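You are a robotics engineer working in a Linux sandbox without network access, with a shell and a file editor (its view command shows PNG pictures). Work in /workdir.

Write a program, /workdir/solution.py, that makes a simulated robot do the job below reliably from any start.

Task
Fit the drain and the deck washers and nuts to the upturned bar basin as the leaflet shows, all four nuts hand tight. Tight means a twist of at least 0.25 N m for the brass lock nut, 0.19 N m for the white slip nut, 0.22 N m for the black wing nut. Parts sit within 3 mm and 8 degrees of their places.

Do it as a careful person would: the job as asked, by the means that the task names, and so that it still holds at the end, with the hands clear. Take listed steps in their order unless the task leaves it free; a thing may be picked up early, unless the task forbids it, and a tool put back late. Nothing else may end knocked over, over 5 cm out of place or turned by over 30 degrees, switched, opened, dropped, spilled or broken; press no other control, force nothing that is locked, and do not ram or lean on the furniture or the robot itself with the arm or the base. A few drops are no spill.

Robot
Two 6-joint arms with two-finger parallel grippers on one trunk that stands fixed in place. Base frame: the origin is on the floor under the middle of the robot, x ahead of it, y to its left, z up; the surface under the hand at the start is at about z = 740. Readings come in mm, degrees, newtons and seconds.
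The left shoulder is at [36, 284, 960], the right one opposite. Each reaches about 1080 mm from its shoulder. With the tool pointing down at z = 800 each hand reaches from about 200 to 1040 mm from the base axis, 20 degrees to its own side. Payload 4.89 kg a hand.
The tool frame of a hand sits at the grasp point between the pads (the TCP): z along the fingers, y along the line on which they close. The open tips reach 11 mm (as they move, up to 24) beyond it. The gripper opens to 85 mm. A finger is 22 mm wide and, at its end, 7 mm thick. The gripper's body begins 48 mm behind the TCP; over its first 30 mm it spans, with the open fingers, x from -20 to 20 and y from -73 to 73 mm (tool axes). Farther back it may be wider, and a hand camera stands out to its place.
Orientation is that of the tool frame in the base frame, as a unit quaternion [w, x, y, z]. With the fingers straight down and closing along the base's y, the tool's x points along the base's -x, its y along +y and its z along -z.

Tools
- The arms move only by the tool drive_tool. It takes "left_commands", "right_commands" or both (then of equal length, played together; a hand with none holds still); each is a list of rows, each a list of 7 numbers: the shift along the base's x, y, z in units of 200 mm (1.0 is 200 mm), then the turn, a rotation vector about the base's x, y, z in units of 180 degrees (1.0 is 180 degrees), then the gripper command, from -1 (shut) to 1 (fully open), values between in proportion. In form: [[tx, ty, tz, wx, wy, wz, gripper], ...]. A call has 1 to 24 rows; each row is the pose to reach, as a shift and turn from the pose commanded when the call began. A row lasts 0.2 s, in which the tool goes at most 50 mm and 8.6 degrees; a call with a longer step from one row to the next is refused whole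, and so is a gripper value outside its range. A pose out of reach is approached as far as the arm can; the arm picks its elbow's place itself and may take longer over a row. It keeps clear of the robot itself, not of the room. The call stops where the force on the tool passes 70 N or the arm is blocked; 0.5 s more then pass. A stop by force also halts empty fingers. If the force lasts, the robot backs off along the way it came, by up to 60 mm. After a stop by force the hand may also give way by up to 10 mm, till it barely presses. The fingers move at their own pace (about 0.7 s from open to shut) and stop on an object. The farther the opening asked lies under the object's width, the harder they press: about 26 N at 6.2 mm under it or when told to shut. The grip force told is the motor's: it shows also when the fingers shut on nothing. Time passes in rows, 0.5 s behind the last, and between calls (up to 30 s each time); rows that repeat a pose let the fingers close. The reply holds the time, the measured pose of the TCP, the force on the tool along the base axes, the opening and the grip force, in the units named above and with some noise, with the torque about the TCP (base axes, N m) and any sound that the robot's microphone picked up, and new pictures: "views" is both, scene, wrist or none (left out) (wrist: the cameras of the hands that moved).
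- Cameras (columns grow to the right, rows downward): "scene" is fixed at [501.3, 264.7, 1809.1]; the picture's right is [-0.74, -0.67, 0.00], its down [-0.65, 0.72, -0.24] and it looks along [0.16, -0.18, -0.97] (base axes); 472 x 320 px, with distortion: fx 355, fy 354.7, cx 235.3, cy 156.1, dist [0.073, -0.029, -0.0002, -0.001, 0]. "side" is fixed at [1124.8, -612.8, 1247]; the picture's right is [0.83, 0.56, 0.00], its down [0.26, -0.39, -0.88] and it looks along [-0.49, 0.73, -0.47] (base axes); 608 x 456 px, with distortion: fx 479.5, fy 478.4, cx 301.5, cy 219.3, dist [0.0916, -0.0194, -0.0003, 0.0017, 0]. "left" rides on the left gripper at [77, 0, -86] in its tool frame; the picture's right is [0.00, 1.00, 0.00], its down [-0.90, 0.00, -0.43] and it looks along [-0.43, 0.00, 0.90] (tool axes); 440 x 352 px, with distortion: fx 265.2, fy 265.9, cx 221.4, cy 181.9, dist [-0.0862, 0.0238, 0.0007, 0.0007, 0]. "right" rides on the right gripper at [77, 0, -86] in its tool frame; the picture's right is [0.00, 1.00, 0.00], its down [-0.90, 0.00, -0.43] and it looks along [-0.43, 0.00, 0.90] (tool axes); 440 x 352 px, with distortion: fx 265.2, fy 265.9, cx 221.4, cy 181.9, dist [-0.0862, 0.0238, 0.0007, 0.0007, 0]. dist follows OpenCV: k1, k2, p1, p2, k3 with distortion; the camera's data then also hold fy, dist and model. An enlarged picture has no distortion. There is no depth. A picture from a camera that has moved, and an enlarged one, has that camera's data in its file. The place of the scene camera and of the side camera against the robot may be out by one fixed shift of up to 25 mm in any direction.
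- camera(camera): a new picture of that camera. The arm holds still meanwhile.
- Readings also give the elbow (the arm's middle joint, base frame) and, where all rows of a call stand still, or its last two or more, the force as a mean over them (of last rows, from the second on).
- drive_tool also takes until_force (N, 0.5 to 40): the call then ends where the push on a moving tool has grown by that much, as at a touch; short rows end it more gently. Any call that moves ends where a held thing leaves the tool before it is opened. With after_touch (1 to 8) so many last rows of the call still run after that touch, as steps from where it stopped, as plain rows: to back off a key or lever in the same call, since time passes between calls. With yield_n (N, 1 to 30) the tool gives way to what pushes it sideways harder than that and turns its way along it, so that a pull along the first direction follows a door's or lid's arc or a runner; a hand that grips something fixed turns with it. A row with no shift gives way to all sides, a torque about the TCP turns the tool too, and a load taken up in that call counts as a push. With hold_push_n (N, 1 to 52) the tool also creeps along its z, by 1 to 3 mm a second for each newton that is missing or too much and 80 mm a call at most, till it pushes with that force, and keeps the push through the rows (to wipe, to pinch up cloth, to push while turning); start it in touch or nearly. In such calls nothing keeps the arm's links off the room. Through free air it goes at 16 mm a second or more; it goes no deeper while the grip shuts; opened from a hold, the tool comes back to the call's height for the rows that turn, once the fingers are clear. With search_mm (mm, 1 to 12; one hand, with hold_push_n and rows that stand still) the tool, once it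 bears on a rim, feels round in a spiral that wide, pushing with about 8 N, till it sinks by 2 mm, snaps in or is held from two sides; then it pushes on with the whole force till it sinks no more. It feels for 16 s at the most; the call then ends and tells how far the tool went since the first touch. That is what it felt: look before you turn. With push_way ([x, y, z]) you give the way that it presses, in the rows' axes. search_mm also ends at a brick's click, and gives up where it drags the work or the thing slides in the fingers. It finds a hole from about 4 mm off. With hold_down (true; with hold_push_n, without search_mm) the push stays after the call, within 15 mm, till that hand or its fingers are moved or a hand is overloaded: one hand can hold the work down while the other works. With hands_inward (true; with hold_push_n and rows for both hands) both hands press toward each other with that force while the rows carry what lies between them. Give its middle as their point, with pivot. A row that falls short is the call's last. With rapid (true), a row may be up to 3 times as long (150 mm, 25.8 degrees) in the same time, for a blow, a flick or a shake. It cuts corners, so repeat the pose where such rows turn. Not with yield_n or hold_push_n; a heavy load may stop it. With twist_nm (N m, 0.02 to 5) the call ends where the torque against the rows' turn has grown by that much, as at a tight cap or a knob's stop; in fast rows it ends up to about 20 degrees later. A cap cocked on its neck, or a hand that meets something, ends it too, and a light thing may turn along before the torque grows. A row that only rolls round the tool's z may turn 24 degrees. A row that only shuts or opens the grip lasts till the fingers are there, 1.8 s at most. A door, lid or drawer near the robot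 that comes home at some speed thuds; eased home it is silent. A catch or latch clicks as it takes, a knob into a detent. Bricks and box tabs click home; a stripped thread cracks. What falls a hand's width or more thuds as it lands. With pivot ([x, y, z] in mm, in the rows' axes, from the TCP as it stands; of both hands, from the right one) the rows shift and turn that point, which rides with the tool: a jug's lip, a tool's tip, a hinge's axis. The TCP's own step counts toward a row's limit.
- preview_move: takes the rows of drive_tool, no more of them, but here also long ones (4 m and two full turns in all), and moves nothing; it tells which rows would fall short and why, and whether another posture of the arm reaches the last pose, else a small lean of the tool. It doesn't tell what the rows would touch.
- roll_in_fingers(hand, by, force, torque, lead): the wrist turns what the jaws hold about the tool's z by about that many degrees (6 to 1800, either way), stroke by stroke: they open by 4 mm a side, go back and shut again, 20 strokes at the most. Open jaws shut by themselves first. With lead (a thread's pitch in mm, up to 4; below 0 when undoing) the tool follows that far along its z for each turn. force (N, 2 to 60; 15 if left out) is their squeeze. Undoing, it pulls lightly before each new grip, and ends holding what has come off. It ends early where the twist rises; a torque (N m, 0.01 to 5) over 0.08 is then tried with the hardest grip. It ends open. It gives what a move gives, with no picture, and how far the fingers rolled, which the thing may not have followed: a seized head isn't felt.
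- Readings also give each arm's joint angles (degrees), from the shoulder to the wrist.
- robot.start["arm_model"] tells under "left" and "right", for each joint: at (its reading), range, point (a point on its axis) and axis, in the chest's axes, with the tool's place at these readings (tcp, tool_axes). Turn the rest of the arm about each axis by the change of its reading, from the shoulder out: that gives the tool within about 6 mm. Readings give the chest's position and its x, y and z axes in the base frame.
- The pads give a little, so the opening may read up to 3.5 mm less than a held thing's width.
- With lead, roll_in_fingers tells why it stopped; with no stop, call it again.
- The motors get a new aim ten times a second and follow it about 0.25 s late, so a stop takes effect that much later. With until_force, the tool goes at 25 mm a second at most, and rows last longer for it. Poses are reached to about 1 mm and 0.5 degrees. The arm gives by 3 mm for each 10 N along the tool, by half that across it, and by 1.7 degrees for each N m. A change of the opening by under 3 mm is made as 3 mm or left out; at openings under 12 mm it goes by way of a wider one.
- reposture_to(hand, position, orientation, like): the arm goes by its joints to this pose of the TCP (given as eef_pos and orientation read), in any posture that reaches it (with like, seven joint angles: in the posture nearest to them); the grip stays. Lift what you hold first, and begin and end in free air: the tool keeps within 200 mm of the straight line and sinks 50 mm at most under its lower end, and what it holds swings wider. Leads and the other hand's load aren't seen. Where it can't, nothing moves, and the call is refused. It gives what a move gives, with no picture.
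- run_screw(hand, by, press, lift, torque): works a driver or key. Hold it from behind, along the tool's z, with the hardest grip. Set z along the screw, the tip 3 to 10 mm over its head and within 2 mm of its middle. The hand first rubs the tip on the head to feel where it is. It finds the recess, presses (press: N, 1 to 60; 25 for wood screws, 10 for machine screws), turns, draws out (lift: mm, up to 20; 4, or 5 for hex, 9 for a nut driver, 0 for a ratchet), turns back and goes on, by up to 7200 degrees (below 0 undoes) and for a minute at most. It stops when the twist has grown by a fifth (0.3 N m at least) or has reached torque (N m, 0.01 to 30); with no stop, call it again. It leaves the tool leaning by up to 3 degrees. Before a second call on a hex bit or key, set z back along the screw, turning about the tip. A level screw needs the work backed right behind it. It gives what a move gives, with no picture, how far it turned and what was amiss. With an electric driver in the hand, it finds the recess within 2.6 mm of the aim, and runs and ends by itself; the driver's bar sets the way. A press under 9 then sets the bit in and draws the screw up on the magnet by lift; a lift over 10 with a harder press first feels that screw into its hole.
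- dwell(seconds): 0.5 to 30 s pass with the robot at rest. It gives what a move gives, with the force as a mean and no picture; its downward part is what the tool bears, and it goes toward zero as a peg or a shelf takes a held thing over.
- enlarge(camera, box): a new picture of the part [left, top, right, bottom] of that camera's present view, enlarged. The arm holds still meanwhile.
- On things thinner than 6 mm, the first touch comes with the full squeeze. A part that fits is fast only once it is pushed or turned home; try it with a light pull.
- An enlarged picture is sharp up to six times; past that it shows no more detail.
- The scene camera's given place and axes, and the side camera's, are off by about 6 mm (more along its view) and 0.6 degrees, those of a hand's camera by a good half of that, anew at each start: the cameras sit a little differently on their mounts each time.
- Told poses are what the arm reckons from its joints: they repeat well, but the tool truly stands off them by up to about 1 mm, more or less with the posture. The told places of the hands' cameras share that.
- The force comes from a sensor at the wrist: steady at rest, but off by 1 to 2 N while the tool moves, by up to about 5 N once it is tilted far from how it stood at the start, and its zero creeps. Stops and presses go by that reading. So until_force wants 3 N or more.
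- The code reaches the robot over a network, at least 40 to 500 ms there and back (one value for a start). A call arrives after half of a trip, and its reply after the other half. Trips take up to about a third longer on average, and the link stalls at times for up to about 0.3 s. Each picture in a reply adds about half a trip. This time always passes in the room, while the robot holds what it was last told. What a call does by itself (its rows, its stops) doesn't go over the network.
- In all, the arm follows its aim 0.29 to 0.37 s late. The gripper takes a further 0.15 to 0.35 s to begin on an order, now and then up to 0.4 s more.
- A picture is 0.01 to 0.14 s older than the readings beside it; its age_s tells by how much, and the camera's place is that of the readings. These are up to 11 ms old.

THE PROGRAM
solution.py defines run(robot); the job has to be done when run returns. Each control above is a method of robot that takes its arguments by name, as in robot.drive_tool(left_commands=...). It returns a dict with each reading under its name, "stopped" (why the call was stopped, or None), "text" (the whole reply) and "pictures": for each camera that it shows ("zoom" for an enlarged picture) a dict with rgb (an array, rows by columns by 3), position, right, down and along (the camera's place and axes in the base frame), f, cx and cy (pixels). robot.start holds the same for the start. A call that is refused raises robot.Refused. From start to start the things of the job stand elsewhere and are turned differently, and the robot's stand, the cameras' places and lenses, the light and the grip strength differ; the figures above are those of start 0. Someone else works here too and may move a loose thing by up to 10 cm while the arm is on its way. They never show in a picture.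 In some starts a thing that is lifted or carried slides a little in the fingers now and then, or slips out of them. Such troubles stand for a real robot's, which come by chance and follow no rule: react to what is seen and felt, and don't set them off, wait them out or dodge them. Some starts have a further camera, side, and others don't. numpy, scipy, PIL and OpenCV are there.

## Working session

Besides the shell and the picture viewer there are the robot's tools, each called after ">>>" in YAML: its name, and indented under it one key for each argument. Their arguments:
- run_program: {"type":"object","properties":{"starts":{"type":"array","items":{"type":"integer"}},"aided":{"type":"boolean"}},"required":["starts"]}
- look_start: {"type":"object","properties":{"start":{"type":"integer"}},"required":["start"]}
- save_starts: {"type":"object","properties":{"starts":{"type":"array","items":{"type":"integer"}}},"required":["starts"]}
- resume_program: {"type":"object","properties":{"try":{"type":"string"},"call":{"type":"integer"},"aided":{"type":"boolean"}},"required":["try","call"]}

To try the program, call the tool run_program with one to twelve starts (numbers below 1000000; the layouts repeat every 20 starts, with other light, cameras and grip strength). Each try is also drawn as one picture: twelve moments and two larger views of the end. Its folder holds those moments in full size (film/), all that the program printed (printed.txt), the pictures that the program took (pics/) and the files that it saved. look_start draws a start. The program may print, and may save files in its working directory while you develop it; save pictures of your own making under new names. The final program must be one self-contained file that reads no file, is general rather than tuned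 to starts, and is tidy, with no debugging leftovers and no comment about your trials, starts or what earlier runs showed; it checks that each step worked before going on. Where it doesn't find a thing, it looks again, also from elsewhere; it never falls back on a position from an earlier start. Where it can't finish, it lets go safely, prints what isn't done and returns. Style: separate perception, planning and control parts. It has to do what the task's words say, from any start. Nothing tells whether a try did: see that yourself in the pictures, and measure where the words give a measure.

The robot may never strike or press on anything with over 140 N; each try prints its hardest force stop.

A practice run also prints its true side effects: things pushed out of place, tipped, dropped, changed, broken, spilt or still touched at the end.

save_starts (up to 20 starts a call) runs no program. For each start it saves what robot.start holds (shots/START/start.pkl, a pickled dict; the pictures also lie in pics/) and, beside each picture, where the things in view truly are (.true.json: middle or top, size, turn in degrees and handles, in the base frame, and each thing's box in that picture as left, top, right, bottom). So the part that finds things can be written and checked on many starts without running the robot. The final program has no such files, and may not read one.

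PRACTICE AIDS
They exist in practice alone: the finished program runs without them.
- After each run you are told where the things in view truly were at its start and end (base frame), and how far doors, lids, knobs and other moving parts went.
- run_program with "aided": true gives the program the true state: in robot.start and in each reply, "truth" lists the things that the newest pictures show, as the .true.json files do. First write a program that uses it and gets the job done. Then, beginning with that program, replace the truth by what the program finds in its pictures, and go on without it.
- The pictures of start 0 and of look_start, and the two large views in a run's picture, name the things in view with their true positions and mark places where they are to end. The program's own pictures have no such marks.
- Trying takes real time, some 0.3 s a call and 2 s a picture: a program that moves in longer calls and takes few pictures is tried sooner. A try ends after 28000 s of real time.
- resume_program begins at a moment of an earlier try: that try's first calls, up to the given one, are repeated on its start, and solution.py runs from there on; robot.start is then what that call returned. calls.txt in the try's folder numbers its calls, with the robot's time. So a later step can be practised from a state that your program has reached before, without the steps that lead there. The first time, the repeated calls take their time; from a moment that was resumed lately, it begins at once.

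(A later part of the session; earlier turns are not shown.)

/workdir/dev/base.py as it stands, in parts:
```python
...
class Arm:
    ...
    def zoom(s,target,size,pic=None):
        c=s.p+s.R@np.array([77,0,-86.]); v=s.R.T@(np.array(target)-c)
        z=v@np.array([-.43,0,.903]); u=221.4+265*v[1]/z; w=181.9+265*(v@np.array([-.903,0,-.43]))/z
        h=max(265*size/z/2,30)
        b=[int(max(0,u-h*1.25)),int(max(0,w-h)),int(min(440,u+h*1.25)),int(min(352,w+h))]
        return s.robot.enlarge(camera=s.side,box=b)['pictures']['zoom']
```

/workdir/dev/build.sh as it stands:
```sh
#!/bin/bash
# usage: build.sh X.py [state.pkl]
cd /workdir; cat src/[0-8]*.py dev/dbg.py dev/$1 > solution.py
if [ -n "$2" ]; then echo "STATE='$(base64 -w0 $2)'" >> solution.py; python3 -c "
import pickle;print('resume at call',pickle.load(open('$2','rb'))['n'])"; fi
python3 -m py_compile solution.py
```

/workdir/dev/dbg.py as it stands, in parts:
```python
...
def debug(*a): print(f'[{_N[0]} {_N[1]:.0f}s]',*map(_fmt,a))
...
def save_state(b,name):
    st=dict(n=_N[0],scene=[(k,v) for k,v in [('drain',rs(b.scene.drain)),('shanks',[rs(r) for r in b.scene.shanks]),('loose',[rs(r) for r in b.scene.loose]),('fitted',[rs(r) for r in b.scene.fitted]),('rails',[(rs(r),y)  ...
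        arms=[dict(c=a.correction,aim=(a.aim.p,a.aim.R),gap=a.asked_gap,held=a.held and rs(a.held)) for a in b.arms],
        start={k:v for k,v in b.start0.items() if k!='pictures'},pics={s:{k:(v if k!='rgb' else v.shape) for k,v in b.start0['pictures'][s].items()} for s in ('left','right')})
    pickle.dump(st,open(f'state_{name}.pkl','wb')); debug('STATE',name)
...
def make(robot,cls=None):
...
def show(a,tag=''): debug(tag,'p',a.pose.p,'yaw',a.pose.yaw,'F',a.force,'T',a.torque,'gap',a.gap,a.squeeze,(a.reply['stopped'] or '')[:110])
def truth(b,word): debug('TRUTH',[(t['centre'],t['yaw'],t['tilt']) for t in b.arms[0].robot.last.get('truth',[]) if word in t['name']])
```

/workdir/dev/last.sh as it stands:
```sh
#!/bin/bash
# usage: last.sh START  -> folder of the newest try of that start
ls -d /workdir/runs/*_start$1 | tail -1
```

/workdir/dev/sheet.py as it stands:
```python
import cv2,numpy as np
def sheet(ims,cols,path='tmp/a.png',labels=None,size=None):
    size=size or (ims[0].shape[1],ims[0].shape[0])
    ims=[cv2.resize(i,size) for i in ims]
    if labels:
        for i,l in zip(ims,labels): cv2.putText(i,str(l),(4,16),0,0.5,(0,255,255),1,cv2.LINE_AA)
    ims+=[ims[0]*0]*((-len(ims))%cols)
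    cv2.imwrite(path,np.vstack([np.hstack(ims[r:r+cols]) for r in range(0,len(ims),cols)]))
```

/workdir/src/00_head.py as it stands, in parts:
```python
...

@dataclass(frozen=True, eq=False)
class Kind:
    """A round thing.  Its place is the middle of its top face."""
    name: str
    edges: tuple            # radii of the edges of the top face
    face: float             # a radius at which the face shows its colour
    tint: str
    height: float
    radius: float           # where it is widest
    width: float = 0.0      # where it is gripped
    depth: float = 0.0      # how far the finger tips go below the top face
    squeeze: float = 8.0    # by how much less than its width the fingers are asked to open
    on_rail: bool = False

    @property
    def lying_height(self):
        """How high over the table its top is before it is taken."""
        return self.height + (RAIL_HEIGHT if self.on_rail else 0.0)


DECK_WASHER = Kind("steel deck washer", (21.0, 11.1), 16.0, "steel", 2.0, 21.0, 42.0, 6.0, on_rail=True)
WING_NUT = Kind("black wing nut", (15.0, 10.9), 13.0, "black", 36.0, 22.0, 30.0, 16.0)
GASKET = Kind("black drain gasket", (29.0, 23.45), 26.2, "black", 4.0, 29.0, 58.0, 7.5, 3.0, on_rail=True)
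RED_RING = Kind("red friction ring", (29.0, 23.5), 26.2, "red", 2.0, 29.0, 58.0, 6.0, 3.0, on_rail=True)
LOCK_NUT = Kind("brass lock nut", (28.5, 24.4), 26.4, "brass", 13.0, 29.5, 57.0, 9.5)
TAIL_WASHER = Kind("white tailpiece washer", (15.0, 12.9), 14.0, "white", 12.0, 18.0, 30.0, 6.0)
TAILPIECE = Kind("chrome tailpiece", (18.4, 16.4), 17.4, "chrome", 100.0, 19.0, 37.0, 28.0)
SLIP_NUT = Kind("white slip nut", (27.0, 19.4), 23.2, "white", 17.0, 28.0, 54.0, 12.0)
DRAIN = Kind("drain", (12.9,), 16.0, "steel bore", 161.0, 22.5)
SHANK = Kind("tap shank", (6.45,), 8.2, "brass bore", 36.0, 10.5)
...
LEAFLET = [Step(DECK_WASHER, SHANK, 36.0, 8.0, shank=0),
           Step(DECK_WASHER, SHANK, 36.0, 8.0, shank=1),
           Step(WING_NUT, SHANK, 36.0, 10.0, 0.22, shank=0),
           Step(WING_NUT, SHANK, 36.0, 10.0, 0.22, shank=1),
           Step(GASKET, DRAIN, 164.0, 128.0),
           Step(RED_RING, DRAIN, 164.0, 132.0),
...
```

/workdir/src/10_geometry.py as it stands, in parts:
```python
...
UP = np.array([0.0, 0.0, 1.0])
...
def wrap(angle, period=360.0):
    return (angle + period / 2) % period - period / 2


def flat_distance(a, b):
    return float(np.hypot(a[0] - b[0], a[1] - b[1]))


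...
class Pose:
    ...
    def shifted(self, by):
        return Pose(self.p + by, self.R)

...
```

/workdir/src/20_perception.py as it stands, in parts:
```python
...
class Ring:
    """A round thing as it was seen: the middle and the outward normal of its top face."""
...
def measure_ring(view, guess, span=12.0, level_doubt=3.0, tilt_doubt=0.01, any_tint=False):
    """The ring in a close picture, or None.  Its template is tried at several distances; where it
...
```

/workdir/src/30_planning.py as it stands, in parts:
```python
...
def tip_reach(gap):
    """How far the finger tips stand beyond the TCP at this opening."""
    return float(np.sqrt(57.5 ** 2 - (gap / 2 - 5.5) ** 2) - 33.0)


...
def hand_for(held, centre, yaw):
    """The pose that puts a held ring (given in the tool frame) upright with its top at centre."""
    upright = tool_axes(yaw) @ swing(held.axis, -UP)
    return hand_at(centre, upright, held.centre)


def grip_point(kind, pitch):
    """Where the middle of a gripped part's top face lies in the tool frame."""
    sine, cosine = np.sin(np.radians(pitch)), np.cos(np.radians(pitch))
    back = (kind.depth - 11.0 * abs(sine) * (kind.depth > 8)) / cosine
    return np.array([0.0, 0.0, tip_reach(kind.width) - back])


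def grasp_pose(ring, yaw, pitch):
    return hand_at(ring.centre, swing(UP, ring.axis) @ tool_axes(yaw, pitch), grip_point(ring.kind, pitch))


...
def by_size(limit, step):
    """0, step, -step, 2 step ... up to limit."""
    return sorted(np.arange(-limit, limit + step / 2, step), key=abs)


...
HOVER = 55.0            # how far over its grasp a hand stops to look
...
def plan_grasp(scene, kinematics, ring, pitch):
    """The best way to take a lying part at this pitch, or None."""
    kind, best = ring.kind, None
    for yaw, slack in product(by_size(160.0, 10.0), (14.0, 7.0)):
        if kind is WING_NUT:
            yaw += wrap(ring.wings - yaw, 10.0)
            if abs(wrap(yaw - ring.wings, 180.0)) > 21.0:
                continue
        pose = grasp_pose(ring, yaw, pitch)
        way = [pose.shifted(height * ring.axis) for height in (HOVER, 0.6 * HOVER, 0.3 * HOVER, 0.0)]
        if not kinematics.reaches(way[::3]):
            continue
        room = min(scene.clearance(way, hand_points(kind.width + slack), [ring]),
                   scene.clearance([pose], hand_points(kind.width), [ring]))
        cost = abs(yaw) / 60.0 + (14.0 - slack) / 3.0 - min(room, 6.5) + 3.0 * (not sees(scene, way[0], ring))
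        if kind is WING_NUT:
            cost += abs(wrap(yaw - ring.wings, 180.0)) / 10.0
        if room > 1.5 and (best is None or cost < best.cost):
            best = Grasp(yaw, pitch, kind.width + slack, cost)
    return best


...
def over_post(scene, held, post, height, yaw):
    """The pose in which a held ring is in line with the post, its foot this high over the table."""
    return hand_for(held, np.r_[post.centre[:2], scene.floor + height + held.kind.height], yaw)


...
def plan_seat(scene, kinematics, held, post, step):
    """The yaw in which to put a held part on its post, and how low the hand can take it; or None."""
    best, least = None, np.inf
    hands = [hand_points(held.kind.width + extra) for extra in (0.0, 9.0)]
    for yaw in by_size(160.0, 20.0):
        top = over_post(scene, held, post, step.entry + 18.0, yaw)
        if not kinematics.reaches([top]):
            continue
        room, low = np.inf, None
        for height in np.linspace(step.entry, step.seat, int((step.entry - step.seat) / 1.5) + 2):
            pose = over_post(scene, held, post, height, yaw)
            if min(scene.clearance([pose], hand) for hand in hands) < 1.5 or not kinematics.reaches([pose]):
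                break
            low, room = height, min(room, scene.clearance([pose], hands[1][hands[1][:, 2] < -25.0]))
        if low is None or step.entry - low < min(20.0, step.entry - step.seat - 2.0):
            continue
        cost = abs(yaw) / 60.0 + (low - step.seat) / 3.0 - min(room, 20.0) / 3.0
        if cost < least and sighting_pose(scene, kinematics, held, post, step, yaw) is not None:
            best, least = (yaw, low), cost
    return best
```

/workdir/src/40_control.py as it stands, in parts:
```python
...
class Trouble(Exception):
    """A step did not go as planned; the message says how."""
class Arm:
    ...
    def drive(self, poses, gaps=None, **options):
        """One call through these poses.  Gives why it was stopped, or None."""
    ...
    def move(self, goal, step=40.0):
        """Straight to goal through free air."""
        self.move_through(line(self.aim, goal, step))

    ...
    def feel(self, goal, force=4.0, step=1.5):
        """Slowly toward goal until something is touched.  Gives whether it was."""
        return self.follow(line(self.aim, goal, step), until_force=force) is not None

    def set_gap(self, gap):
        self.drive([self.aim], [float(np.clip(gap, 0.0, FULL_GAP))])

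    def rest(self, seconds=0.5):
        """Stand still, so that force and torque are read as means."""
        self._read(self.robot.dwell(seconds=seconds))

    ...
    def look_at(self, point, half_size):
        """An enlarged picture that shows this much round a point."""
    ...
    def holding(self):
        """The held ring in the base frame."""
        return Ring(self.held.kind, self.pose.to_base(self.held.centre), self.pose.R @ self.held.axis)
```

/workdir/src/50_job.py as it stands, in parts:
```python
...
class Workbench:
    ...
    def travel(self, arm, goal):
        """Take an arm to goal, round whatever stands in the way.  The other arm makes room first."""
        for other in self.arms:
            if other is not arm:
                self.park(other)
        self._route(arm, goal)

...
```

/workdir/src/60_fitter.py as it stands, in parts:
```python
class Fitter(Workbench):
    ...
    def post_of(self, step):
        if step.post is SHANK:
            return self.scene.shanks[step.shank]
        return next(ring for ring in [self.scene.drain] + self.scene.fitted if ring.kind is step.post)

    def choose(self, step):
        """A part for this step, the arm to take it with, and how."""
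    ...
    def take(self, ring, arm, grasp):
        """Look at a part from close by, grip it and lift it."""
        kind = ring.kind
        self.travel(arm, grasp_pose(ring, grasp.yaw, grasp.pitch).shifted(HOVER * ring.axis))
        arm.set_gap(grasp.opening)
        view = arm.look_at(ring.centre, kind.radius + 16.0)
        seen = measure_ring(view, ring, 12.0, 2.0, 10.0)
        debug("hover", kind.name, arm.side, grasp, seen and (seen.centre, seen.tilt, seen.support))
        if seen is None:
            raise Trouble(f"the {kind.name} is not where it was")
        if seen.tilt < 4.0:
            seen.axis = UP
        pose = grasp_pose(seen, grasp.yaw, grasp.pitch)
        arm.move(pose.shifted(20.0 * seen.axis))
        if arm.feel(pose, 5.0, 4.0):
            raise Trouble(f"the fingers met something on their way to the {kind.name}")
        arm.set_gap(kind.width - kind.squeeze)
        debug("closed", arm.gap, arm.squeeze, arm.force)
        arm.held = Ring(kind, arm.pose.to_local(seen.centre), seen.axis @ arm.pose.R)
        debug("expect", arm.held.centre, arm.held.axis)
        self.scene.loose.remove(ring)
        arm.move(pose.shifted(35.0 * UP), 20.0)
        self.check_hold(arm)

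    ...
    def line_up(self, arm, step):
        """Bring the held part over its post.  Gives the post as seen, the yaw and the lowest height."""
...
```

```bash
cd /workdir && sed -i 's/step.entry - low < min(20.0, step.entry - step.seat - 2.0)/step.entry - low < min(10.0, step.entry - step.seat - 2.0)/' src/30_planning.py && cat > dev/e7.py <<'E'
def run(robot):
    b=make(robot); arm=b.arms[0]; step=LEAFLET[2]; post=b.post_of(step)
    arm.feel(over_post(b.scene,arm.held,post,10,0),3.5,1.25); show(arm,'felt'); arm.rest(); show(arm,'rest')
    def tr():
        arm.look_at(post.centre+[0,0,10],30)
        t=[t for t in arm.robot.last['truth'] if 'wing' in t['name'] and flat_distance(t['centre'],post.centre)<20]
        debug('   true',[(x['foot_top_z'],x['yaw']) for x in t])
    tr()
    z0=arm.aim.p[2]
    def at(yaw,z): return hand_for(arm.held,np.r_[post.centre[:2],z-(z0-top)],yaw)
    top=arm.holding().centre[2]
    yaw=0; z=z0
    def turn(by,rate,lead=2.0,**k):
        nonlocal yaw,z
        n=int(np.ceil(abs(by)/rate)); ps=[at(yaw+by*(i+1)/n,z+lead*by/360*(i+1)/n) for i in range(n)]
        st=arm.drive(ps,**k); d=wrap(arm.aim.yaw-yaw-by)+by; yaw+=d; z+=lead*d/360; return st
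    turn(-90,10,twist_nm=0.15); arm.rest(); show(arm,'first'); tr()
    for i in range(14):
        arm.set_gap(54); turn(90-yaw,22.5,0); arm.set_gap(22)
        if i==0: arm.rest(); show(arm,'regrip')
        st=turn(-180,10,twist_nm=0.15); arm.rest(); show(arm,'stroke%d'%i); tr()
        if st: break
    save_state(b,'seated')
    for i in range(14):
        if yaw<-150: break
        turn(-8,4); arm.rest(); show(arm,'more')
        if i%2: tr()
E
dev/build.sh e7.py runs/011_start4/state_above2.pkl
```

```text
resume at call 115
```

>>> resume_program:
  try: "011_start4"
  call: 115
  aided: true

```text
start 4: the program ran to its end; ended at 307 s after 91 calls; force stops 0; side effects: barsink wing0 is still touched; picture: runs/012_start4/film.png
truly, at the start (base frame, mm): upturned bar basin middle [775.0, 69.0, 822.0], turned -81.0 degrees; black drain gasket middle [645.0, 307.0, 754.0], turned -88.0 degrees; red friction ring middle [740.0, 310.0, 753.0], turned -90.0 degrees; white tailpiece washer middle [557.0, 351.0, 746.0], turned -112.0 degrees; chrome tailpiece middle [848.0, -267.0, 790.0], turned 3.0 degrees; steel deck washer middle [658.0, -180.0, 753.0], turned -90.0 degrees; steel deck washer middle [726.0, -180.0, 753.0], turned -90.0 degrees; brass lock nut middle [754.0, 443.0, 746.0], turned -142.0 degrees; white slip nut middle [775.0, -327.0, 748.0], turned 75.0 degrees; black wing nut middle [853.0, 442.0, 758.0], turned 31.0 degrees; black wing nut middle [864.0, -195.0, 758.0], turned -104.0 degrees
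truly, at the end (base frame, mm): upturned bar basin middle [773.0, 69.0, 822.0], turned -82.0 degrees; black drain gasket middle [645.0, 307.0, 754.0], turned -88.0 degrees; red friction ring middle [740.0, 310.0, 753.0], turned -90.0 degrees; white tailpiece washer middle [557.0, 351.0, 746.0], turned -112.0 degrees; chrome tailpiece middle [848.0, -267.0, 790.0], turned 3.0 degrees; steel deck washer middle [639.0, 127.0, 749.0], turned -131.0 degrees; steel deck washer middle [659.0, -23.0, 749.0], turned -90.0 degrees; brass lock nut middle [754.0, 443.0, 746.0], turned -142.0 degrees; white slip nut middle [775.0, -327.0, 748.0], turned 75.0 degrees; black wing nut middle [639.0, 126.0, 768.0], turned -56.0 degrees; black wing nut middle [864.0, -195.0, 758.0], turned -104.0 degrees
 
[147 226s]    true (((753.00, 789.00), -92.00))
[152 238s] stroke4 p [639.9 123.1 796.9] yaw -90.00 F [-0.2  1.1  0.4] T [-0.14 -0.03  0.01] gap 30.00 36.20 
[153 238s]    true (((752.00, 788.00), 88.00))
[158 250s] stroke5 p [640.2 123.1 796.5] yaw -89.84 F [0.3 0.2 0. ] T [-0.02  0.04  0.02] gap 30.00 36.20 
[159 250s]    true (((751.00, 787.00), -92.00))
[164 262s] stroke6 p [640.1 122.9 795.1] yaw -90.16 F [0.4 0.8 2.2] T [-0.12  0.05  0.05] gap 30.00 36.10 
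[165 262s]    true (((750.00, 786.00), 87.00))
[170 272s] stroke7 p [640.6 123.3 794.5] yaw -2.18 F [1.8 0.  0.2] T [ 0.35  0.03 -0.08] gap 30.00 36.50 
[171 272s]    true (((750.00, 786.00), -1.00))
[171 272s] STATE seated
[173 275s] more p [640.7 123.3 794.4] yaw -9.87 F [0.1 1.5 3. ] T [-0.34  0.03  0.22] gap 30.00 36.00 
[175 277s] more p [640.3 123.3 794.3] yaw -18.06 F [ 0.3 -0.7  0.2] T [ 0.51 -0.04 -0.18] gap 29.10 33.70 
[176 277s]    true (((750.00, 786.00), -6.00))
[178 280s] more p [640.2 123.5 794.4] yaw -25.65 F [ 0.7  0.2 -0.1] T [ 0.33 -0.23  0.22] gap 29.10 33.60 
[180 282s] more p [640.1 123.5 794.3] yaw -33.35 F [0.6 0.4 0.3] T [-0.21  0.09  0.44] gap 29.70 34.70 
[181 282s]    true (((750.00, 786.00), -12.00))
[183 285s] more p [640.1 123.6 794.2] yaw -41.84 F [1.8 1.  0. ] T [-0.29  0.28  0.3 ] gap 30.00 36.20 
[185 287s] more p [640.  123.7 794.1] yaw -50.05 F [1.  0.9 0.1] T [0.09 0.02 0.19] gap 29.70 34.50 
[186 287s]    true (((750.00, 786.00), -12.00))
[188 289s] more p [639.8 124.  794.1] yaw -57.49 F [3.  3.5 0. ] T [-0.3  -0.08  0.6 ] gap 28.80 33.60 
[190 292s] more p [640.  123.6 794.1] yaw -64.52 F [1.  3.2 2. ] T [0.03 0.83 0.92] gap 29.10 34.90 
[191 292s]    true (((750.00, 786.00), -17.00))
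[193 294s] more p [640.  123.5 794.1] yaw -71.61 F [5.3 1.8 0.2] T [-0.13 -0.34  1.36] gap 29.70 36.00 
[195 297s] more p [639.8 123.8 794.1] yaw -79.13 F [ 3.1  2.7 -0.2] T [-0.43 -0.96  1.76] gap 30.00 36.60 
[196 297s]    true (((750.00, 786.00), -30.00))
[198 299s] more p [639.5 124.  794.1] yaw -86.19 F [-1.2  3.9  0.9] T [-0.3  -0.36  2.17] gap 30.50 36.60 
[200 302s] more p [639.3 124.3 794. ] yaw -93.73 F [ 1.8  2.  -0.2] T [-0.19 -0.35  2.48] gap 31.10 36.80 
[201 302s]    true (((750.00, 786.00), -43.00))
[203 304s] more p [639.4 125.4 793.6] yaw -101.20 F [-1.8  5.3  0.4] T [-0.65 -0.66  2.74] gap 32.80 37.10 
[205 307s] more p [638.9 126.4 793.7] yaw -108.55 F [ 2.1  5.6 -0.2] T [ 0.06 -0.04  3.04] gap 33.90 37.00 
[206 307s]    true (((750.00, 786.00), -56.00))
```

```bash
cd /workdir && head -16 runs/012_start4/printed.txt | cut -c1-250; cd dev; python3 - <<'E'
from sheet import *
import glob,os
fs=sorted(glob.glob('runs/012_start4/pics/*zoom.png'))
sel=fs[:3]+fs[-9:]
sheet([cv2.imread(f) for f in sel],6,labels=[os.path.basename(f)[:3] for f in sel],size=(264,211))
E
```

```text
[117 172s] felt p [640.1 123.6 802. ] yaw -0.23 F [0.4 0.2 0.2] T [0.   0.03 0.04] gap 30.00 36.30 stopped in row 20 (left hand): the force on the tool changed by as much as was asked; the commanded pose now l
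[118 173s] rest p [640.1 123.6 802. ] yaw -0.23 F [ 0.  -0.2  0. ] T [ 0.03 -0.02  0.04] gap 30.00 36.30 
[119 173s]    true (((757.00, 793.00), -2.00))
[121 177s] first p [640.1 123.4 801.5] yaw -89.84 F [ 1.9  0.6 -0.3] T [-0.08  0.34  0.03] gap 30.00 36.10 
[122 177s]    true (((757.00, 793.00), -92.00))
[126 185s] regrip p [640.2 123.9 801.3] yaw -269.68 F [ 0.5  0.8 -0.5] T [-0.09  0.1   0.04] gap 30.00 35.80 
[128 190s] stroke0 p [640.  122.9 800.8] yaw -89.84 F [-0.2  0.9 -0.3] T [-0.13  0.01  0.02] gap 30.00 36.60 
[129 190s]    true (((756.00, 792.00), 88.00))
[134 202s] stroke1 p [640.  122.9 799.8] yaw -90.00 F [-0.7  0.8 -0.3] T [-0.12 -0.05  0.01] gap 30.00 36.00 
[135 202s]    true (((755.00, 791.00), -92.00))
[140 214s] stroke2 p [640.3 123.3 799. ] yaw -89.84 F [-0.4  0.2 -0.2] T [-0.03 -0.03  0.01] gap 30.00 36.40 
[141 214s]    true (((754.00, 790.00), 88.00))
[146 226s] stroke3 p [640.1 123.1 798.2] yaw -90.00 F [-0.2  1.1 -0.5] T [-0.16  0.02  0.02] gap 30.00 35.90 
[147 226s]    true (((753.00, 789.00), -92.00))
[152 238s] stroke4 p [639.9 123.1 796.9] yaw -90.00 F [-0.2  1.1  0.4] T [-0.14 -0.03  0.01] gap 30.00 36.20 
[153 238s]    true (((752.00, 788.00), 88.00))
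```

View /workdir/tmp/a.png

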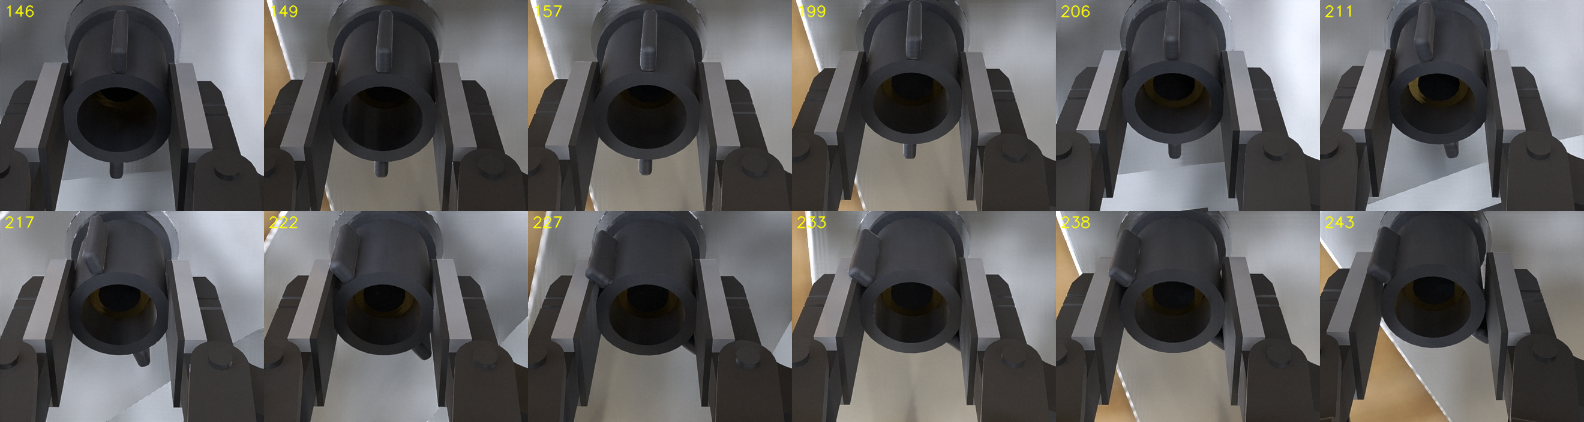

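```bash
cd /workdir && cat > dev/e8.py <<'E'
def tr(b,arm,post,word,size=45):
    arm.look_at(post.centre,size)
    debug('   true',word,[(x['centre'],x['foot_top_z'],x['yaw'],x['tilt']) for x in arm.robot.last['truth'] if word in x['name']])
def run(robot):
    b=make(robot)
    for step in LEAFLET[4:7]:
        ring,arm,g=b.choose(step)
        b.take(ring,arm,g)
        post,yaw,low=b.line_up(arm,step)
        save_state(b,'above%d'%LEAFLET.index(step))
        hit=arm.feel(over_post(b.scene,arm.held,post,low,yaw),3.5,1.25); show(arm,'felt')
        debug('foot',arm.holding().foot); tr(b,arm,post,step.kind.name)
        if step.twist: break
        arm.set_gap(step.kind.width+9); arm.held=None
        b.scene.fitted.append(Ring(step.kind,np.r_[post.centre[:2],b.scene.floor+step.seat+step.kind.height]))
        arm.move(arm.aim.shifted(55*UP)); tr(b,arm,post,step.kind.name)
    z0=arm.aim.p[2]; top=arm.holding().centre[2]
    def at(yaw,z): return hand_for(arm.held,np.r_[post.centre[:2],z-(z0-top)],yaw)
    z=z0
    def turn(by,rate,lead=2.0,**k):
        nonlocal yaw,z
        n=int(np.ceil(abs(by)/rate)); ps=[at(yaw+by*(i+1)/n,z+lead*by/360*(i+1)/n) for i in range(n)]
        st=arm.drive(ps,**k); d=wrap(arm.aim.yaw-yaw-by)+by; yaw+=d; z+=lead*d/360; return st
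    turn(-120-yaw,12,twist_nm=0.15); show(arm,'first'); tr(b,arm,post,'lock')
    for i in range(14):
        arm.set_gap(68); turn(120-yaw,22.5,0); arm.set_gap(49)
        st=turn(-240,12,twist_nm=0.15); arm.rest(); show(arm,'stroke%d'%i); tr(b,arm,post,'lock')
        if st: break
    save_state(b,'seated')
    for i in range(8):
        if yaw<-150: break
        turn(-5,5); arm.rest(); show(arm,'more')
        if i%2: tr(b,arm,post,'lock')
        if arm.torque[2]>1.3: break
E
dev/build.sh e8.py runs/011_start4/state_cal.pkl
```

```text
resume at call 62
```

>>> resume_program:
  try: "011_start4"
  call: 62
  aided: true

```text
start 4: the program crashed; ended at 103 s after 10 calls; force stops 0; side effects: none; picture: runs/013_start4/film.png
truly, at the start (base frame, mm): upturned bar basin middle [775.0, 69.0, 822.0], turned -81.0 degrees; black drain gasket middle [645.0, 307.0, 754.0], turned -88.0 degrees; red friction ring middle [740.0, 310.0, 753.0], turned -90.0 degrees; white tailpiece washer middle [557.0, 351.0, 746.0], turned -112.0 degrees; chrome tailpiece middle [848.0, -267.0, 790.0], turned 3.0 degrees; steel deck washer middle [658.0, -180.0, 753.0], turned -90.0 degrees; steel deck washer middle [726.0, -180.0, 753.0], turned -90.0 degrees; brass lock nut middle [754.0, 443.0, 746.0], turned -142.0 degrees; white slip nut middle [775.0, -327.0, 748.0], turned 75.0 degrees; black wing nut middle [853.0, 442.0, 758.0], turned 31.0 degrees; black wing nut middle [864.0, -195.0, 758.0], turned -104.0 degrees
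truly, at the end (base frame, mm): upturned bar basin middle [775.0, 69.0, 822.0], turned -81.0 degrees; black drain gasket middle [646.0, 316.0, 754.0], turned -84.0 degrees; red friction ring middle [740.0, 310.0, 753.0], turned -90.0 degrees; white tailpiece washer middle [557.0, 351.0, 746.0], turned -112.0 degrees; chrome tailpiece middle [848.0, -267.0, 790.0], turned 3.0 degrees; steel deck washer middle [658.0, -180.0, 753.0], turned -90.0 degrees; steel deck washer middle [726.0, -180.0, 753.0], turned -90.0 degrees; brass lock nut middle [754.0, 443.0, 746.0], turned -142.0 degrees; white slip nut middle [775.0, -327.0, 748.0], turned 75.0 degrees; black wing nut middle [853.0, 442.0, 758.0], turned 31.0 degrees; black wing nut middle [864.0, -195.0, 758.0], turned -104.0 degrees
[67 96s] hover black drain gasket left Grasp(yaw=np.float64(0.0), pitch=0.0, opening=72.0, cost=np.float64(-6.5)) ([644.47 307.47 755.81], 1.18, 0.93)
[70 101s] closed 55.70 0.90 [-0.2  0.3  0.1]
[70 101s] expect [-0.02 -0.16 12.19] [-0.   -0.01 -1.  ]
Traceback (most recent call last):
  File "solution.py", line 1178, in run
    b.take(ring,arm,g)
    ~~~~~~^^^^^^^^^^^^
  File "solution.py", line 1098, in take
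    self.check_hold(arm)
    ~~~~~~~~~~~~~~~^^^^^
  File "solution.py", line 1106, in check_hold
    raise Trouble(f"the {kind.name} is not in the fingers")
<run_path>.Trouble: the black drain gasket is not in the fingers
```

```bash
cd /workdir && cat $(dev/last.sh 4)/printed.txt | cut -c1-230 | head -40
```

```text
[67 96s] hover black drain gasket left Grasp(yaw=np.float64(0.0), pitch=0.0, opening=72.0, cost=np.float64(-6.5)) ([644.47 307.47 755.81], 1.18, 0.93)
[70 101s] closed 55.70 0.90 [-0.2  0.3  0.1]
[70 101s] expect [-0.02 -0.16 12.19] [-0.   -0.01 -1.  ]
Traceback (most recent call last):
  File "solution.py", line 1178, in run
    b.take(ring,arm,g)
    ~~~~~~^^^^^^^^^^^^
  File "solution.py", line 1098, in take
    self.check_hold(arm)
    ~~~~~~~~~~~~~~~^^^^^
  File "solution.py", line 1106, in check_hold
    raise Trouble(f"the {kind.name} is not in the fingers")
<run_path>.Trouble: the black drain gasket is not in the fingers
```

```bash
cd /workdir/dev; cat > pics.py <<'E'
import sys,glob,os
from sheet import *
d=sys.argv[1]; fs=sorted(glob.glob(d+'/pics/*zoom.png'))
sel=eval('fs['+sys.argv[2]+']') if len(sys.argv)>2 else fs[-12:]
cols=int(sys.argv[3]) if len(sys.argv)>3 else 6
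w=min(440,1584//cols)
sheet([cv2.imread(f) for f in sel],cols,labels=[os.path.basename(f).split('_')[0] for f in sel],size=(w,w*4//5))
E
python3 pics.py runs/013_start4 -2: 2
```

```text
(no output)
```

View /workdir/tmp/a.png

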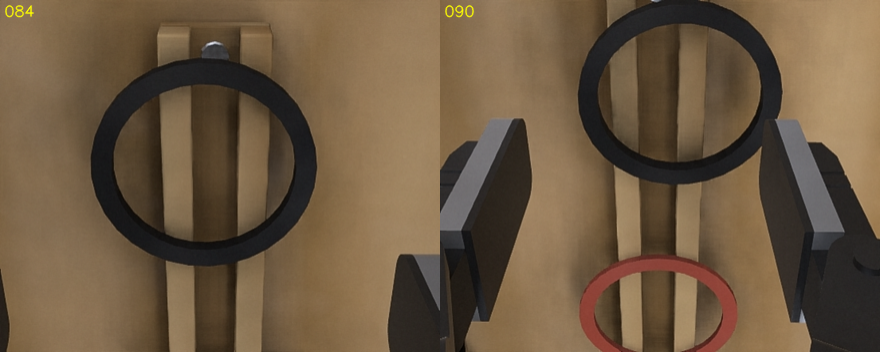

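```bash
cd /workdir && cat > dev/e9.py <<'E'
def run(robot):
    b=make(robot)
    for step in LEAFLET[4:6]:
        ring,arm,g=b.choose(step)
        b.travel(arm,grasp_pose(ring,0,0).shifted(HOVER*UP)); arm.set_gap(72)
        seen=measure_ring(arm.look_at(ring.centre,45),ring,12,2)
        pose=grasp_pose(seen,0,0); arm.move(pose.shifted(20*UP)); arm.move(pose,5)
        for gap in (56,53,50,47,44,40) if step.kind is GASKET else (56,53,50):
            arm.set_gap(gap); arm.rest(); show(arm,gap); arm.look_at(seen.centre,42)
        arm.move(pose.shifted(25*UP),10); show(arm,'up'); arm.look_at(seen.centre+25*UP,42); truth(b,step.kind.name)
        arm.move(pose,10); arm.set_gap(72); arm.look_at(seen.centre,42); arm.move(pose.shifted(55*UP))
E
dev/build.sh e9.py runs/011_start4/state_cal.pkl
```

```text
resume at call 62
```

>>> resume_program:
  try: "011_start4"
  call: 62
  aided: true

```text
start 4: the program ran to its end; ended at 143 s after 51 calls; force stops 0; side effects: none; picture: runs/014_start4/film.png
truly, at the start (base frame, mm): upturned bar basin middle [775.0, 69.0, 822.0], turned -81.0 degrees; black drain gasket middle [645.0, 307.0, 754.0], turned -88.0 degrees; red friction ring middle [740.0, 310.0, 753.0], turned -90.0 degrees; white tailpiece washer middle [557.0, 351.0, 746.0], turned -112.0 degrees; chrome tailpiece middle [848.0, -267.0, 790.0], turned 3.0 degrees; steel deck washer middle [658.0, -180.0, 753.0], turned -90.0 degrees; steel deck washer middle [726.0, -180.0, 753.0], turned -90.0 degrees; brass lock nut middle [754.0, 443.0, 746.0], turned -142.0 degrees; white slip nut middle [775.0, -327.0, 748.0], turned 75.0 degrees; black wing nut middle [853.0, 442.0, 758.0], turned 31.0 degrees; black wing nut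 middle [864.0, -195.0, 758.0], turned -104.0 degrees
truly, at the end (base frame, mm): upturned bar basin middle [775.0, 69.0, 822.0], turned -81.0 degrees; black drain gasket middle [643.0, 308.0, 754.0], turned -90.0 degrees; red friction ring middle [740.0, 311.0, 753.0], turned -90.0 degrees; white tailpiece washer middle [557.0, 351.0, 746.0], turned -112.0 degrees; chrome tailpiece middle [848.0, -267.0, 790.0], turned 3.0 degrees; steel deck washer middle [658.0, -180.0, 753.0], turned -90.0 degrees; steel deck washer middle [726.0, -180.0, 753.0], turned -90.0 degrees; brass lock nut middle [754.0, 443.0, 746.0], turned -142.0 degrees; white slip nut middle [775.0, -327.0, 748.0], turned 75.0 degrees; black wing nut middle [853.0, 442.0, 758.0], turned 31.0 degrees; black wing nut middle [864.0, -195.0, 758.0], turned -104.0 degrees
[71 102s] 56 p [644.4 307.7 768.4] yaw 0.00 F [-0.2  0.3 -0.2] T [-0.03 -0.02  0.06] gap 56.80 0.90 
[74 105s] 53 p [644.4 307.7 768.4] yaw 0.00 F [-0.2  0.4 -0.2] T [-0.03 -0.02  0.05] gap 52.90 0.90 
[77 108s] 50 p [644.4 307.7 768.5] yaw 0.00 F [ 0.1  0.2 -0.5] T [-0.02  0.01  0.06] gap 50.10 0.70 
[80 111s] 47 p [644.4 307.7 768.4] yaw 0.00 F [-0.2  0.2 -0.5] T [ 0.   -0.03  0.03] gap 47.30 0.80 
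[83 114s] 44 p [644.4 307.8 768.6] yaw 0.00 F [-0.7  0.4  0.4] T [-0.03 -0.01  0.05] gap 43.10 1.10 
[86 116s] 40 p [644.4 307.8 768.7] yaw 0.00 F [-0.5  0.8 -0.4] T [-0.1  -0.06  0.05] gap 39.50 1.40 
[88 118s] up p [643.9 307.3 793.1] yaw 0.00 F [ 0.1  0.4 -1.1] T [-0.04  0.01  0.  ] gap 39.50 0.40 
[89 118s] TRUTH (((644.00, 307.00, 778.00), -88.00, 0))
[100 132s] 56 p [739.2 310.7 768.3] yaw 0.00 F [0.  0.  0.5] T [ 0.01 -0.01  0.04] gap 58.00 17.60 
[103 134s] 53 p [739.3 310.7 768.3] yaw 0.00 F [ 0.1 -0.1  0.1] T [0.04 0.   0.05] gap 58.00 17.50 
[106 137s] 50 p [739.3 310.7 768.4] yaw 0.00 F [-0.1  0.3  0.5] T [-0.02 -0.03  0.04] gap 58.00 35.80 
[108 138s] up p [739.  310.9 793. ] yaw 0.00 F [ 0.   0.2 -0.3] T [-0.01  0.    0.  ] gap 58.00 35.50 
[109 138s] TRUTH (((740.00, 311.00, 778.00), -90.00, 1))
```

```bash
cd /workdir/dev; python3 pics.py $(./last.sh 4) : 5
```

```text
(no output)
```

View /workdir/tmp/a.png

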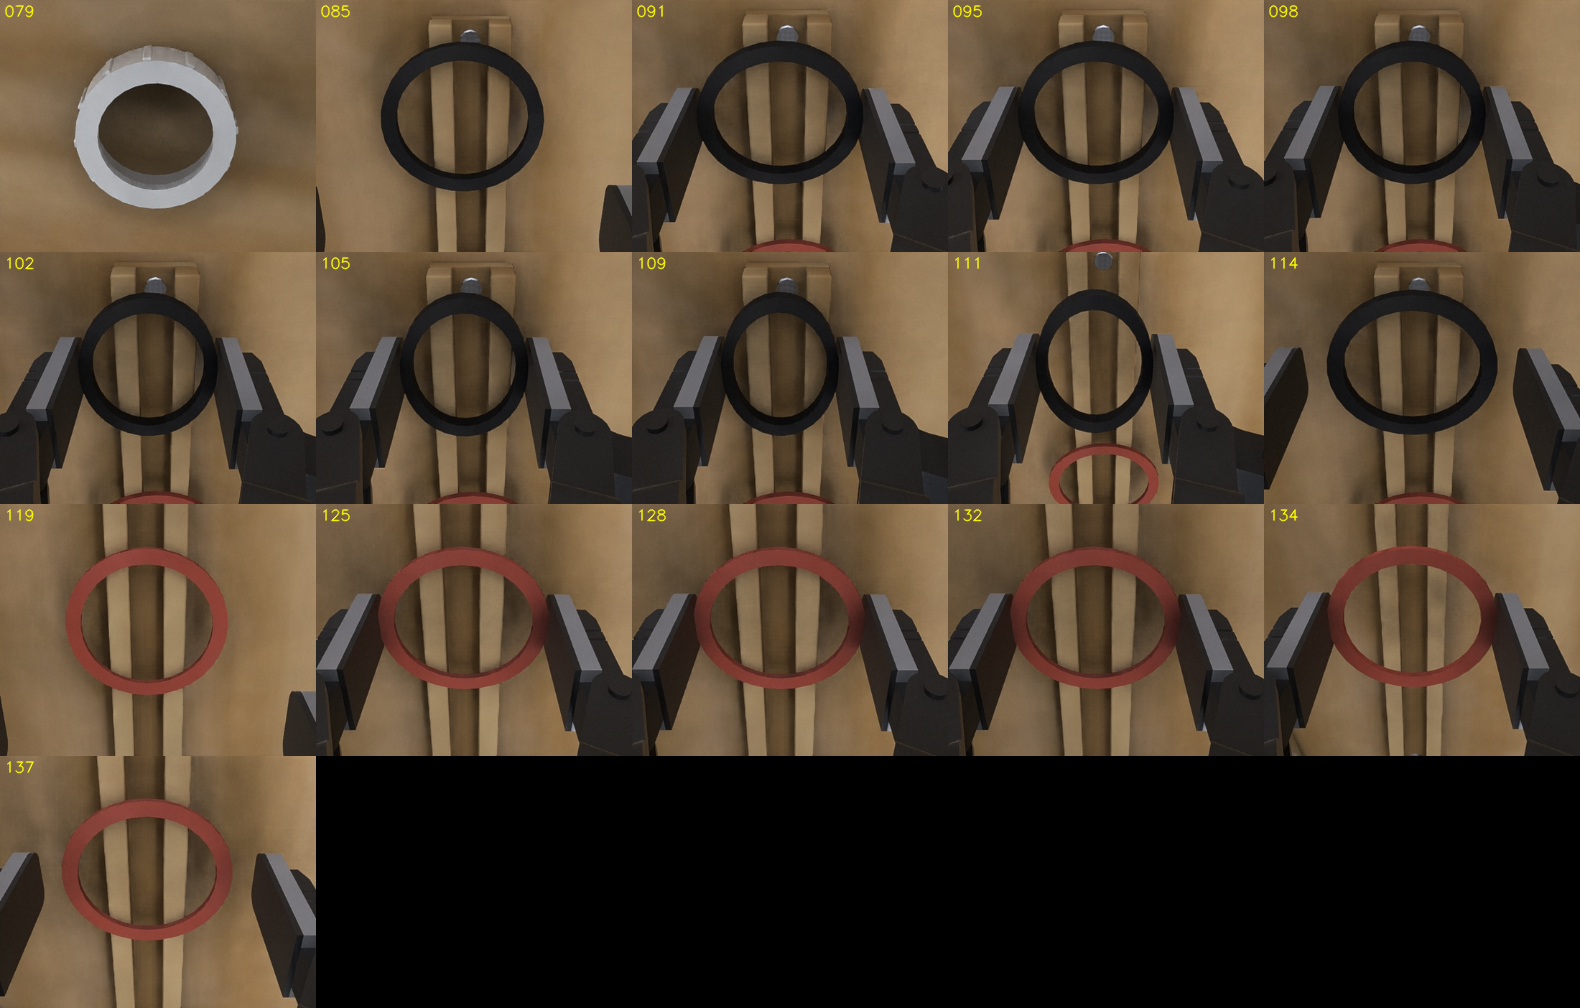

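```bash
cd /workdir && python3 - <<'E'
p='src/00_head.py'; s=open(p).read()
a=s.index('    squeeze: float'); b=s.index('    on_rail')
s=s[:a]+'''    offset: float = 0.0     # how far from its middle it is gripped: a soft ring is taken by its wall
'''+s[b:]
s=s.replace("58.0, 7.5, 3.0, on_rail=True)","8.2, 4.0, 24.9, on_rail=True)").replace("58.0, 6.0, 3.0, on_rail=True)","58.0, 6.0, on_rail=True)")
a=s.index('@dataclass(frozen=True, eq=False)\nclass Step')
s=s[:a]+'''@dataclass(frozen=True, eq=False)
class Step:
    """One line of the leaflet.  Heights are those of the part's foot over the table."""
    kind: Kind
    post: Kind              # what the part goes on to
    entry: float            # where it meets that
    carry: float            # how far down the fingers have to take it at least
    seat: float             # where it ends
    twist: float = 0.0      # N m at which a nut is tight
    shank: int = 0          # on which of the two


LEAFLET = [Step(DECK_WASHER, SHANK, 36.0, 26.0, 8.0, shank=0),
           Step(DECK_WASHER, SHANK, 36.0, 26.0, 8.0, shank=1),
           Step(WING_NUT, SHANK, 36.0, 20.0, 10.0, 0.22, shank=0),
           Step(WING_NUT, SHANK, 36.0, 20.0, 10.0, 0.22, shank=1),
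           Step(GASKET, DRAIN, 164.0, 168.0, 128.0),
           Step(RED_RING, DRAIN, 164.0, 144.0, 132.0),
           Step(LOCK_NUT, DRAIN, 164.0, 146.0, 134.0, 0.25),
           Step(TAIL_WASHER, DRAIN, 164.0, 163.0, 161.0),
           Step(TAILPIECE, TAIL_WASHER, 173.0, 167.0, 165.0),
           Step(SLIP_NUT, TAILPIECE, 265.0, 210.0, 153.0, 0.19)]
'''
open(p,'w').write(s)

p='src/30_planning.py'; s=open(p).read()
s=s.replace("return np.array([0.0, 0.0, tip_reach(kind.width) - back])","return np.array([0.0, kind.offset, tip_reach(kind.width) - back])")
s=s.replace('''    for yaw, slack in product(by_size(160.0, 10.0), (14.0, 7.0)):
''','''    if kind.offset and pitch:
        return None
    for yaw, slack in product(by_size(160.0, 10.0), (7.0,) if kind.offset else (14.0, 7.0)):
''')
s=s.replace('''        pose = grasp_pose(ring, yaw, pitch)
        way =''','''        pose = grasp_pose(ring, yaw, pitch).shifted((3.0 if kind.offset else 0.0) * ring.axis)
        way =''')
s=s.replace('''        for height in np.linspace(step.entry, step.seat, int((step.entry - step.seat) / 1.5) + 2):''','''        for height in np.arange(step.entry + 6.0, step.seat - 1.0, -1.0):''')
s=s.replace("if low is None or step.entry - low < min(10.0, step.entry - step.seat - 2.0):","if low is None or low > step.carry:")
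open(p,'w').write(s)
p='src/60_fitter.py'; s=open(p).read()
s=s.replace('''        if arm.feel(pose, 5.0, 4.0):
            raise Trouble(f"the fingers met something on their way to the {kind.name}")
        arm.set_gap(kind.width - kind.squeeze)
''','''        if arm.feel(pose.shifted(5.0 * seen.axis), 5.0, 4.0) or arm.feel(pose.shifted(-2.5 * bool(kind.offset) * seen.axis), 3.0, 1.0) \\
                and (arm.pose.p - pose.p) @ seen.axis > 2.0:
            raise Trouble(f"the fingers met something on their way to the {kind.name}")
        show(arm, "down")
        arm.set_gap(kind.width - 8.0)
''')
open(p,'w').write(s)
p='dev/e8.py'; s=open(p).read()
s=s.replace("over_post(b.scene,arm.held,post,low,yaw),3.5","over_post(b.scene,arm.held,post,low-4*bool(step.kind.offset),yaw),3.5")
open(p,'w').write(s)
E
dev/build.sh e8.py runs/011_start4/state_cal.pkl
```

```text
resume at call 62
```

>>> resume_program:
  try: "011_start4"
  call: 62
  aided: true

```text
start 4: the program ran to its end; ended at 188 s after 64 calls; force stops 0; side effects: barsink locknut is still touched; picture: runs/015_start4/film.png
truly, at the start (base frame, mm): upturned bar basin middle [775.0, 69.0, 822.0], turned -81.0 degrees; black drain gasket middle [645.0, 307.0, 754.0], turned -88.0 degrees; red friction ring middle [740.0, 310.0, 753.0], turned -90.0 degrees; white tailpiece washer middle [557.0, 351.0, 746.0], turned -112.0 degrees; chrome tailpiece middle [848.0, -267.0, 790.0], turned 3.0 degrees; steel deck washer middle [658.0, -180.0, 753.0], turned -90.0 degrees; steel deck washer middle [726.0, -180.0, 753.0], turned -90.0 degrees; brass lock nut middle [754.0, 443.0, 746.0], turned -142.0 degrees; white slip nut middle [775.0, -327.0, 748.0], turned 75.0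 degrees; black wing nut middle [853.0, 442.0, 758.0], turned 31.0 degrees; black wing nut middle [864.0, -195.0, 758.0], turned -104.0 degrees
truly, at the end (base frame, mm): upturned bar basin middle [775.0, 69.0, 822.0], turned -81.0 degrees; black drain gasket middle [817.0, 74.0, 879.0], turned -87.0 degrees; red friction ring middle [816.0, 75.0, 882.0], turned -169.0 degrees; white tailpiece washer middle [557.0, 351.0, 746.0], turned -112.0 degrees; chrome tailpiece middle [848.0, -267.0, 790.0], turned 3.0 degrees; steel deck washer middle [658.0, -180.0, 753.0], turned -90.0 degrees; steel deck washer middle [726.0, -180.0, 753.0], turned -90.0 degrees; brass lock nut middle [816.0, 75.0, 892.0], turned 98.0 degrees; white slip nut middle [775.0, -327.0, 748.0], turned 75.0 degrees; black wing nut middle [853.0, 442.0, 758.0], turned 31.0 degrees; black wing nut middle [864.0, -195.0, 758.0], turned -104.0 degrees; leaflet middle [1102.0, 14.0, 873.0], turned -90.0 degrees
8s]    true black drain gasket (((816.00, 74.00, 881.00), (868.00, 894.00), -86.00, 17))
[86 126s] hover red friction ring left Grasp(yaw=np.float64(0.0), pitch=0.0, opening=72.0, cost=np.float64(-6.5)) ([739.34 310.32 754.6 ], 0.23, 0.92)
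[89 130s] down p [739.5 310.4 768.6] yaw -0.11 F [ 0.9  0.1 -0.3] T [0.   0.15 0.04] gap 72.50 0.10 
[90 132s] closed 58.00 36.20 [ 0.   0.4 -0.1]
[90 132s] expect [ 0.23 -0.2  14.2 ] [ 0.   -0.01 -1.  ]
[92 134s] held [ 0.06  0.43 13.95] [  0.12  -0.42 -57.3 ] 0.90 gap 58.00 36.10
[94 138s] post 0.00 138.00 [816.02  75.14 901.16] ([816.16  75.36 901.32], 1.00)
[95 138s] held [-0.1   0.4  14.26] [  0.4   -0.43 -57.3 ] 0.94 gap 58.00 36.20
[97 141s] STATE above5
[98 145s] felt p [816.4  75.6 907. ] yaw 0.46 F [-0.4  0.4 -0.7] T [-0.05 -0.04  0.02] gap 58.00 35.60 stopped in row 18 (left hand): the force on the tool changed by as much as was asked; the commanded pose now l
[98 145s] foot [816.41  75.78 890.73]
[99 145s]    true red friction ring (((817.00, 75.00, 891.00), (890.00, 893.00), -89.00, 0))
[102 148s]    true red friction ring (((817.00, 74.00, 883.00), (873.00, 894.00), -88.00, 15))
[105 156s] hover brass lock nut left Grasp(yaw=np.float64(0.0), pitch=0.0, opening=71.0, cost=np.float64(-6.5)) ([753.98 442.85 753.48], 0.18, 0.89)
[108 160s] down p [754.3 443.  764.4] yaw -0.23 F [0.4 0.2 0.3] T [-0.01  0.07  0.03] gap 71.70 0.10 
[109 162s] closed 56.30 36.30 [0.2 1.  0.4]
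[109 162s] expect [0.11 0.13 9.92] [ 0.  0. -1.]
[111 164s] held [ 0.29  0.44 10.01] [  0.21   0.22 -57.3 ] 0.87 gap 56.30 36.30
[113 169s] post 0.00 134.00 [816.16  75.36 901.32] ([816.14  75.23 901.51], 1.00)
[114 169s] held [0.32 0.43 9.87] [ -0.07   0.22 -57.3 ] 0.80 gap 56.30 36.40
[116 172s] STATE above6
[117 176s] felt p [817.   75.  914.1] yaw -0.23 F [1.  0.3 0.2] T [-0.04  0.15  0.03] gap 56.30 36.50 stopped in row 18 (left hand): the force on the tool changed by as much as was asked; the commanded pose now l
[117 176s] foot [816.8   75.43 891.23]
[118 176s]    true brass lock nut (((817.00, 75.00, 897.00), (891.00, 904.00), -142.00, 0))
[119 179s] first p [815.5  74.5 914.1] yaw -119.59 F [ 0.5  0.7 -0.9] T [-0.06  0.11  0.03] gap 56.30 36.00 
[120 179s]    true lock (((815.00, 74.00, 897.00), (891.00, 904.00), 98.00, 0))
[125 188s] stroke0 p [818.9  76.8 916.7] yaw -244.84 F [-0.3  0.5  0.3] T [-0.04 -0.01  0.02] gap 49.30 0.00 
[126 188s]    true lock (((816.00, 75.00, 892.00), (879.00, 904.00), 98.00, 9))
[126 188s] STATE seated
```

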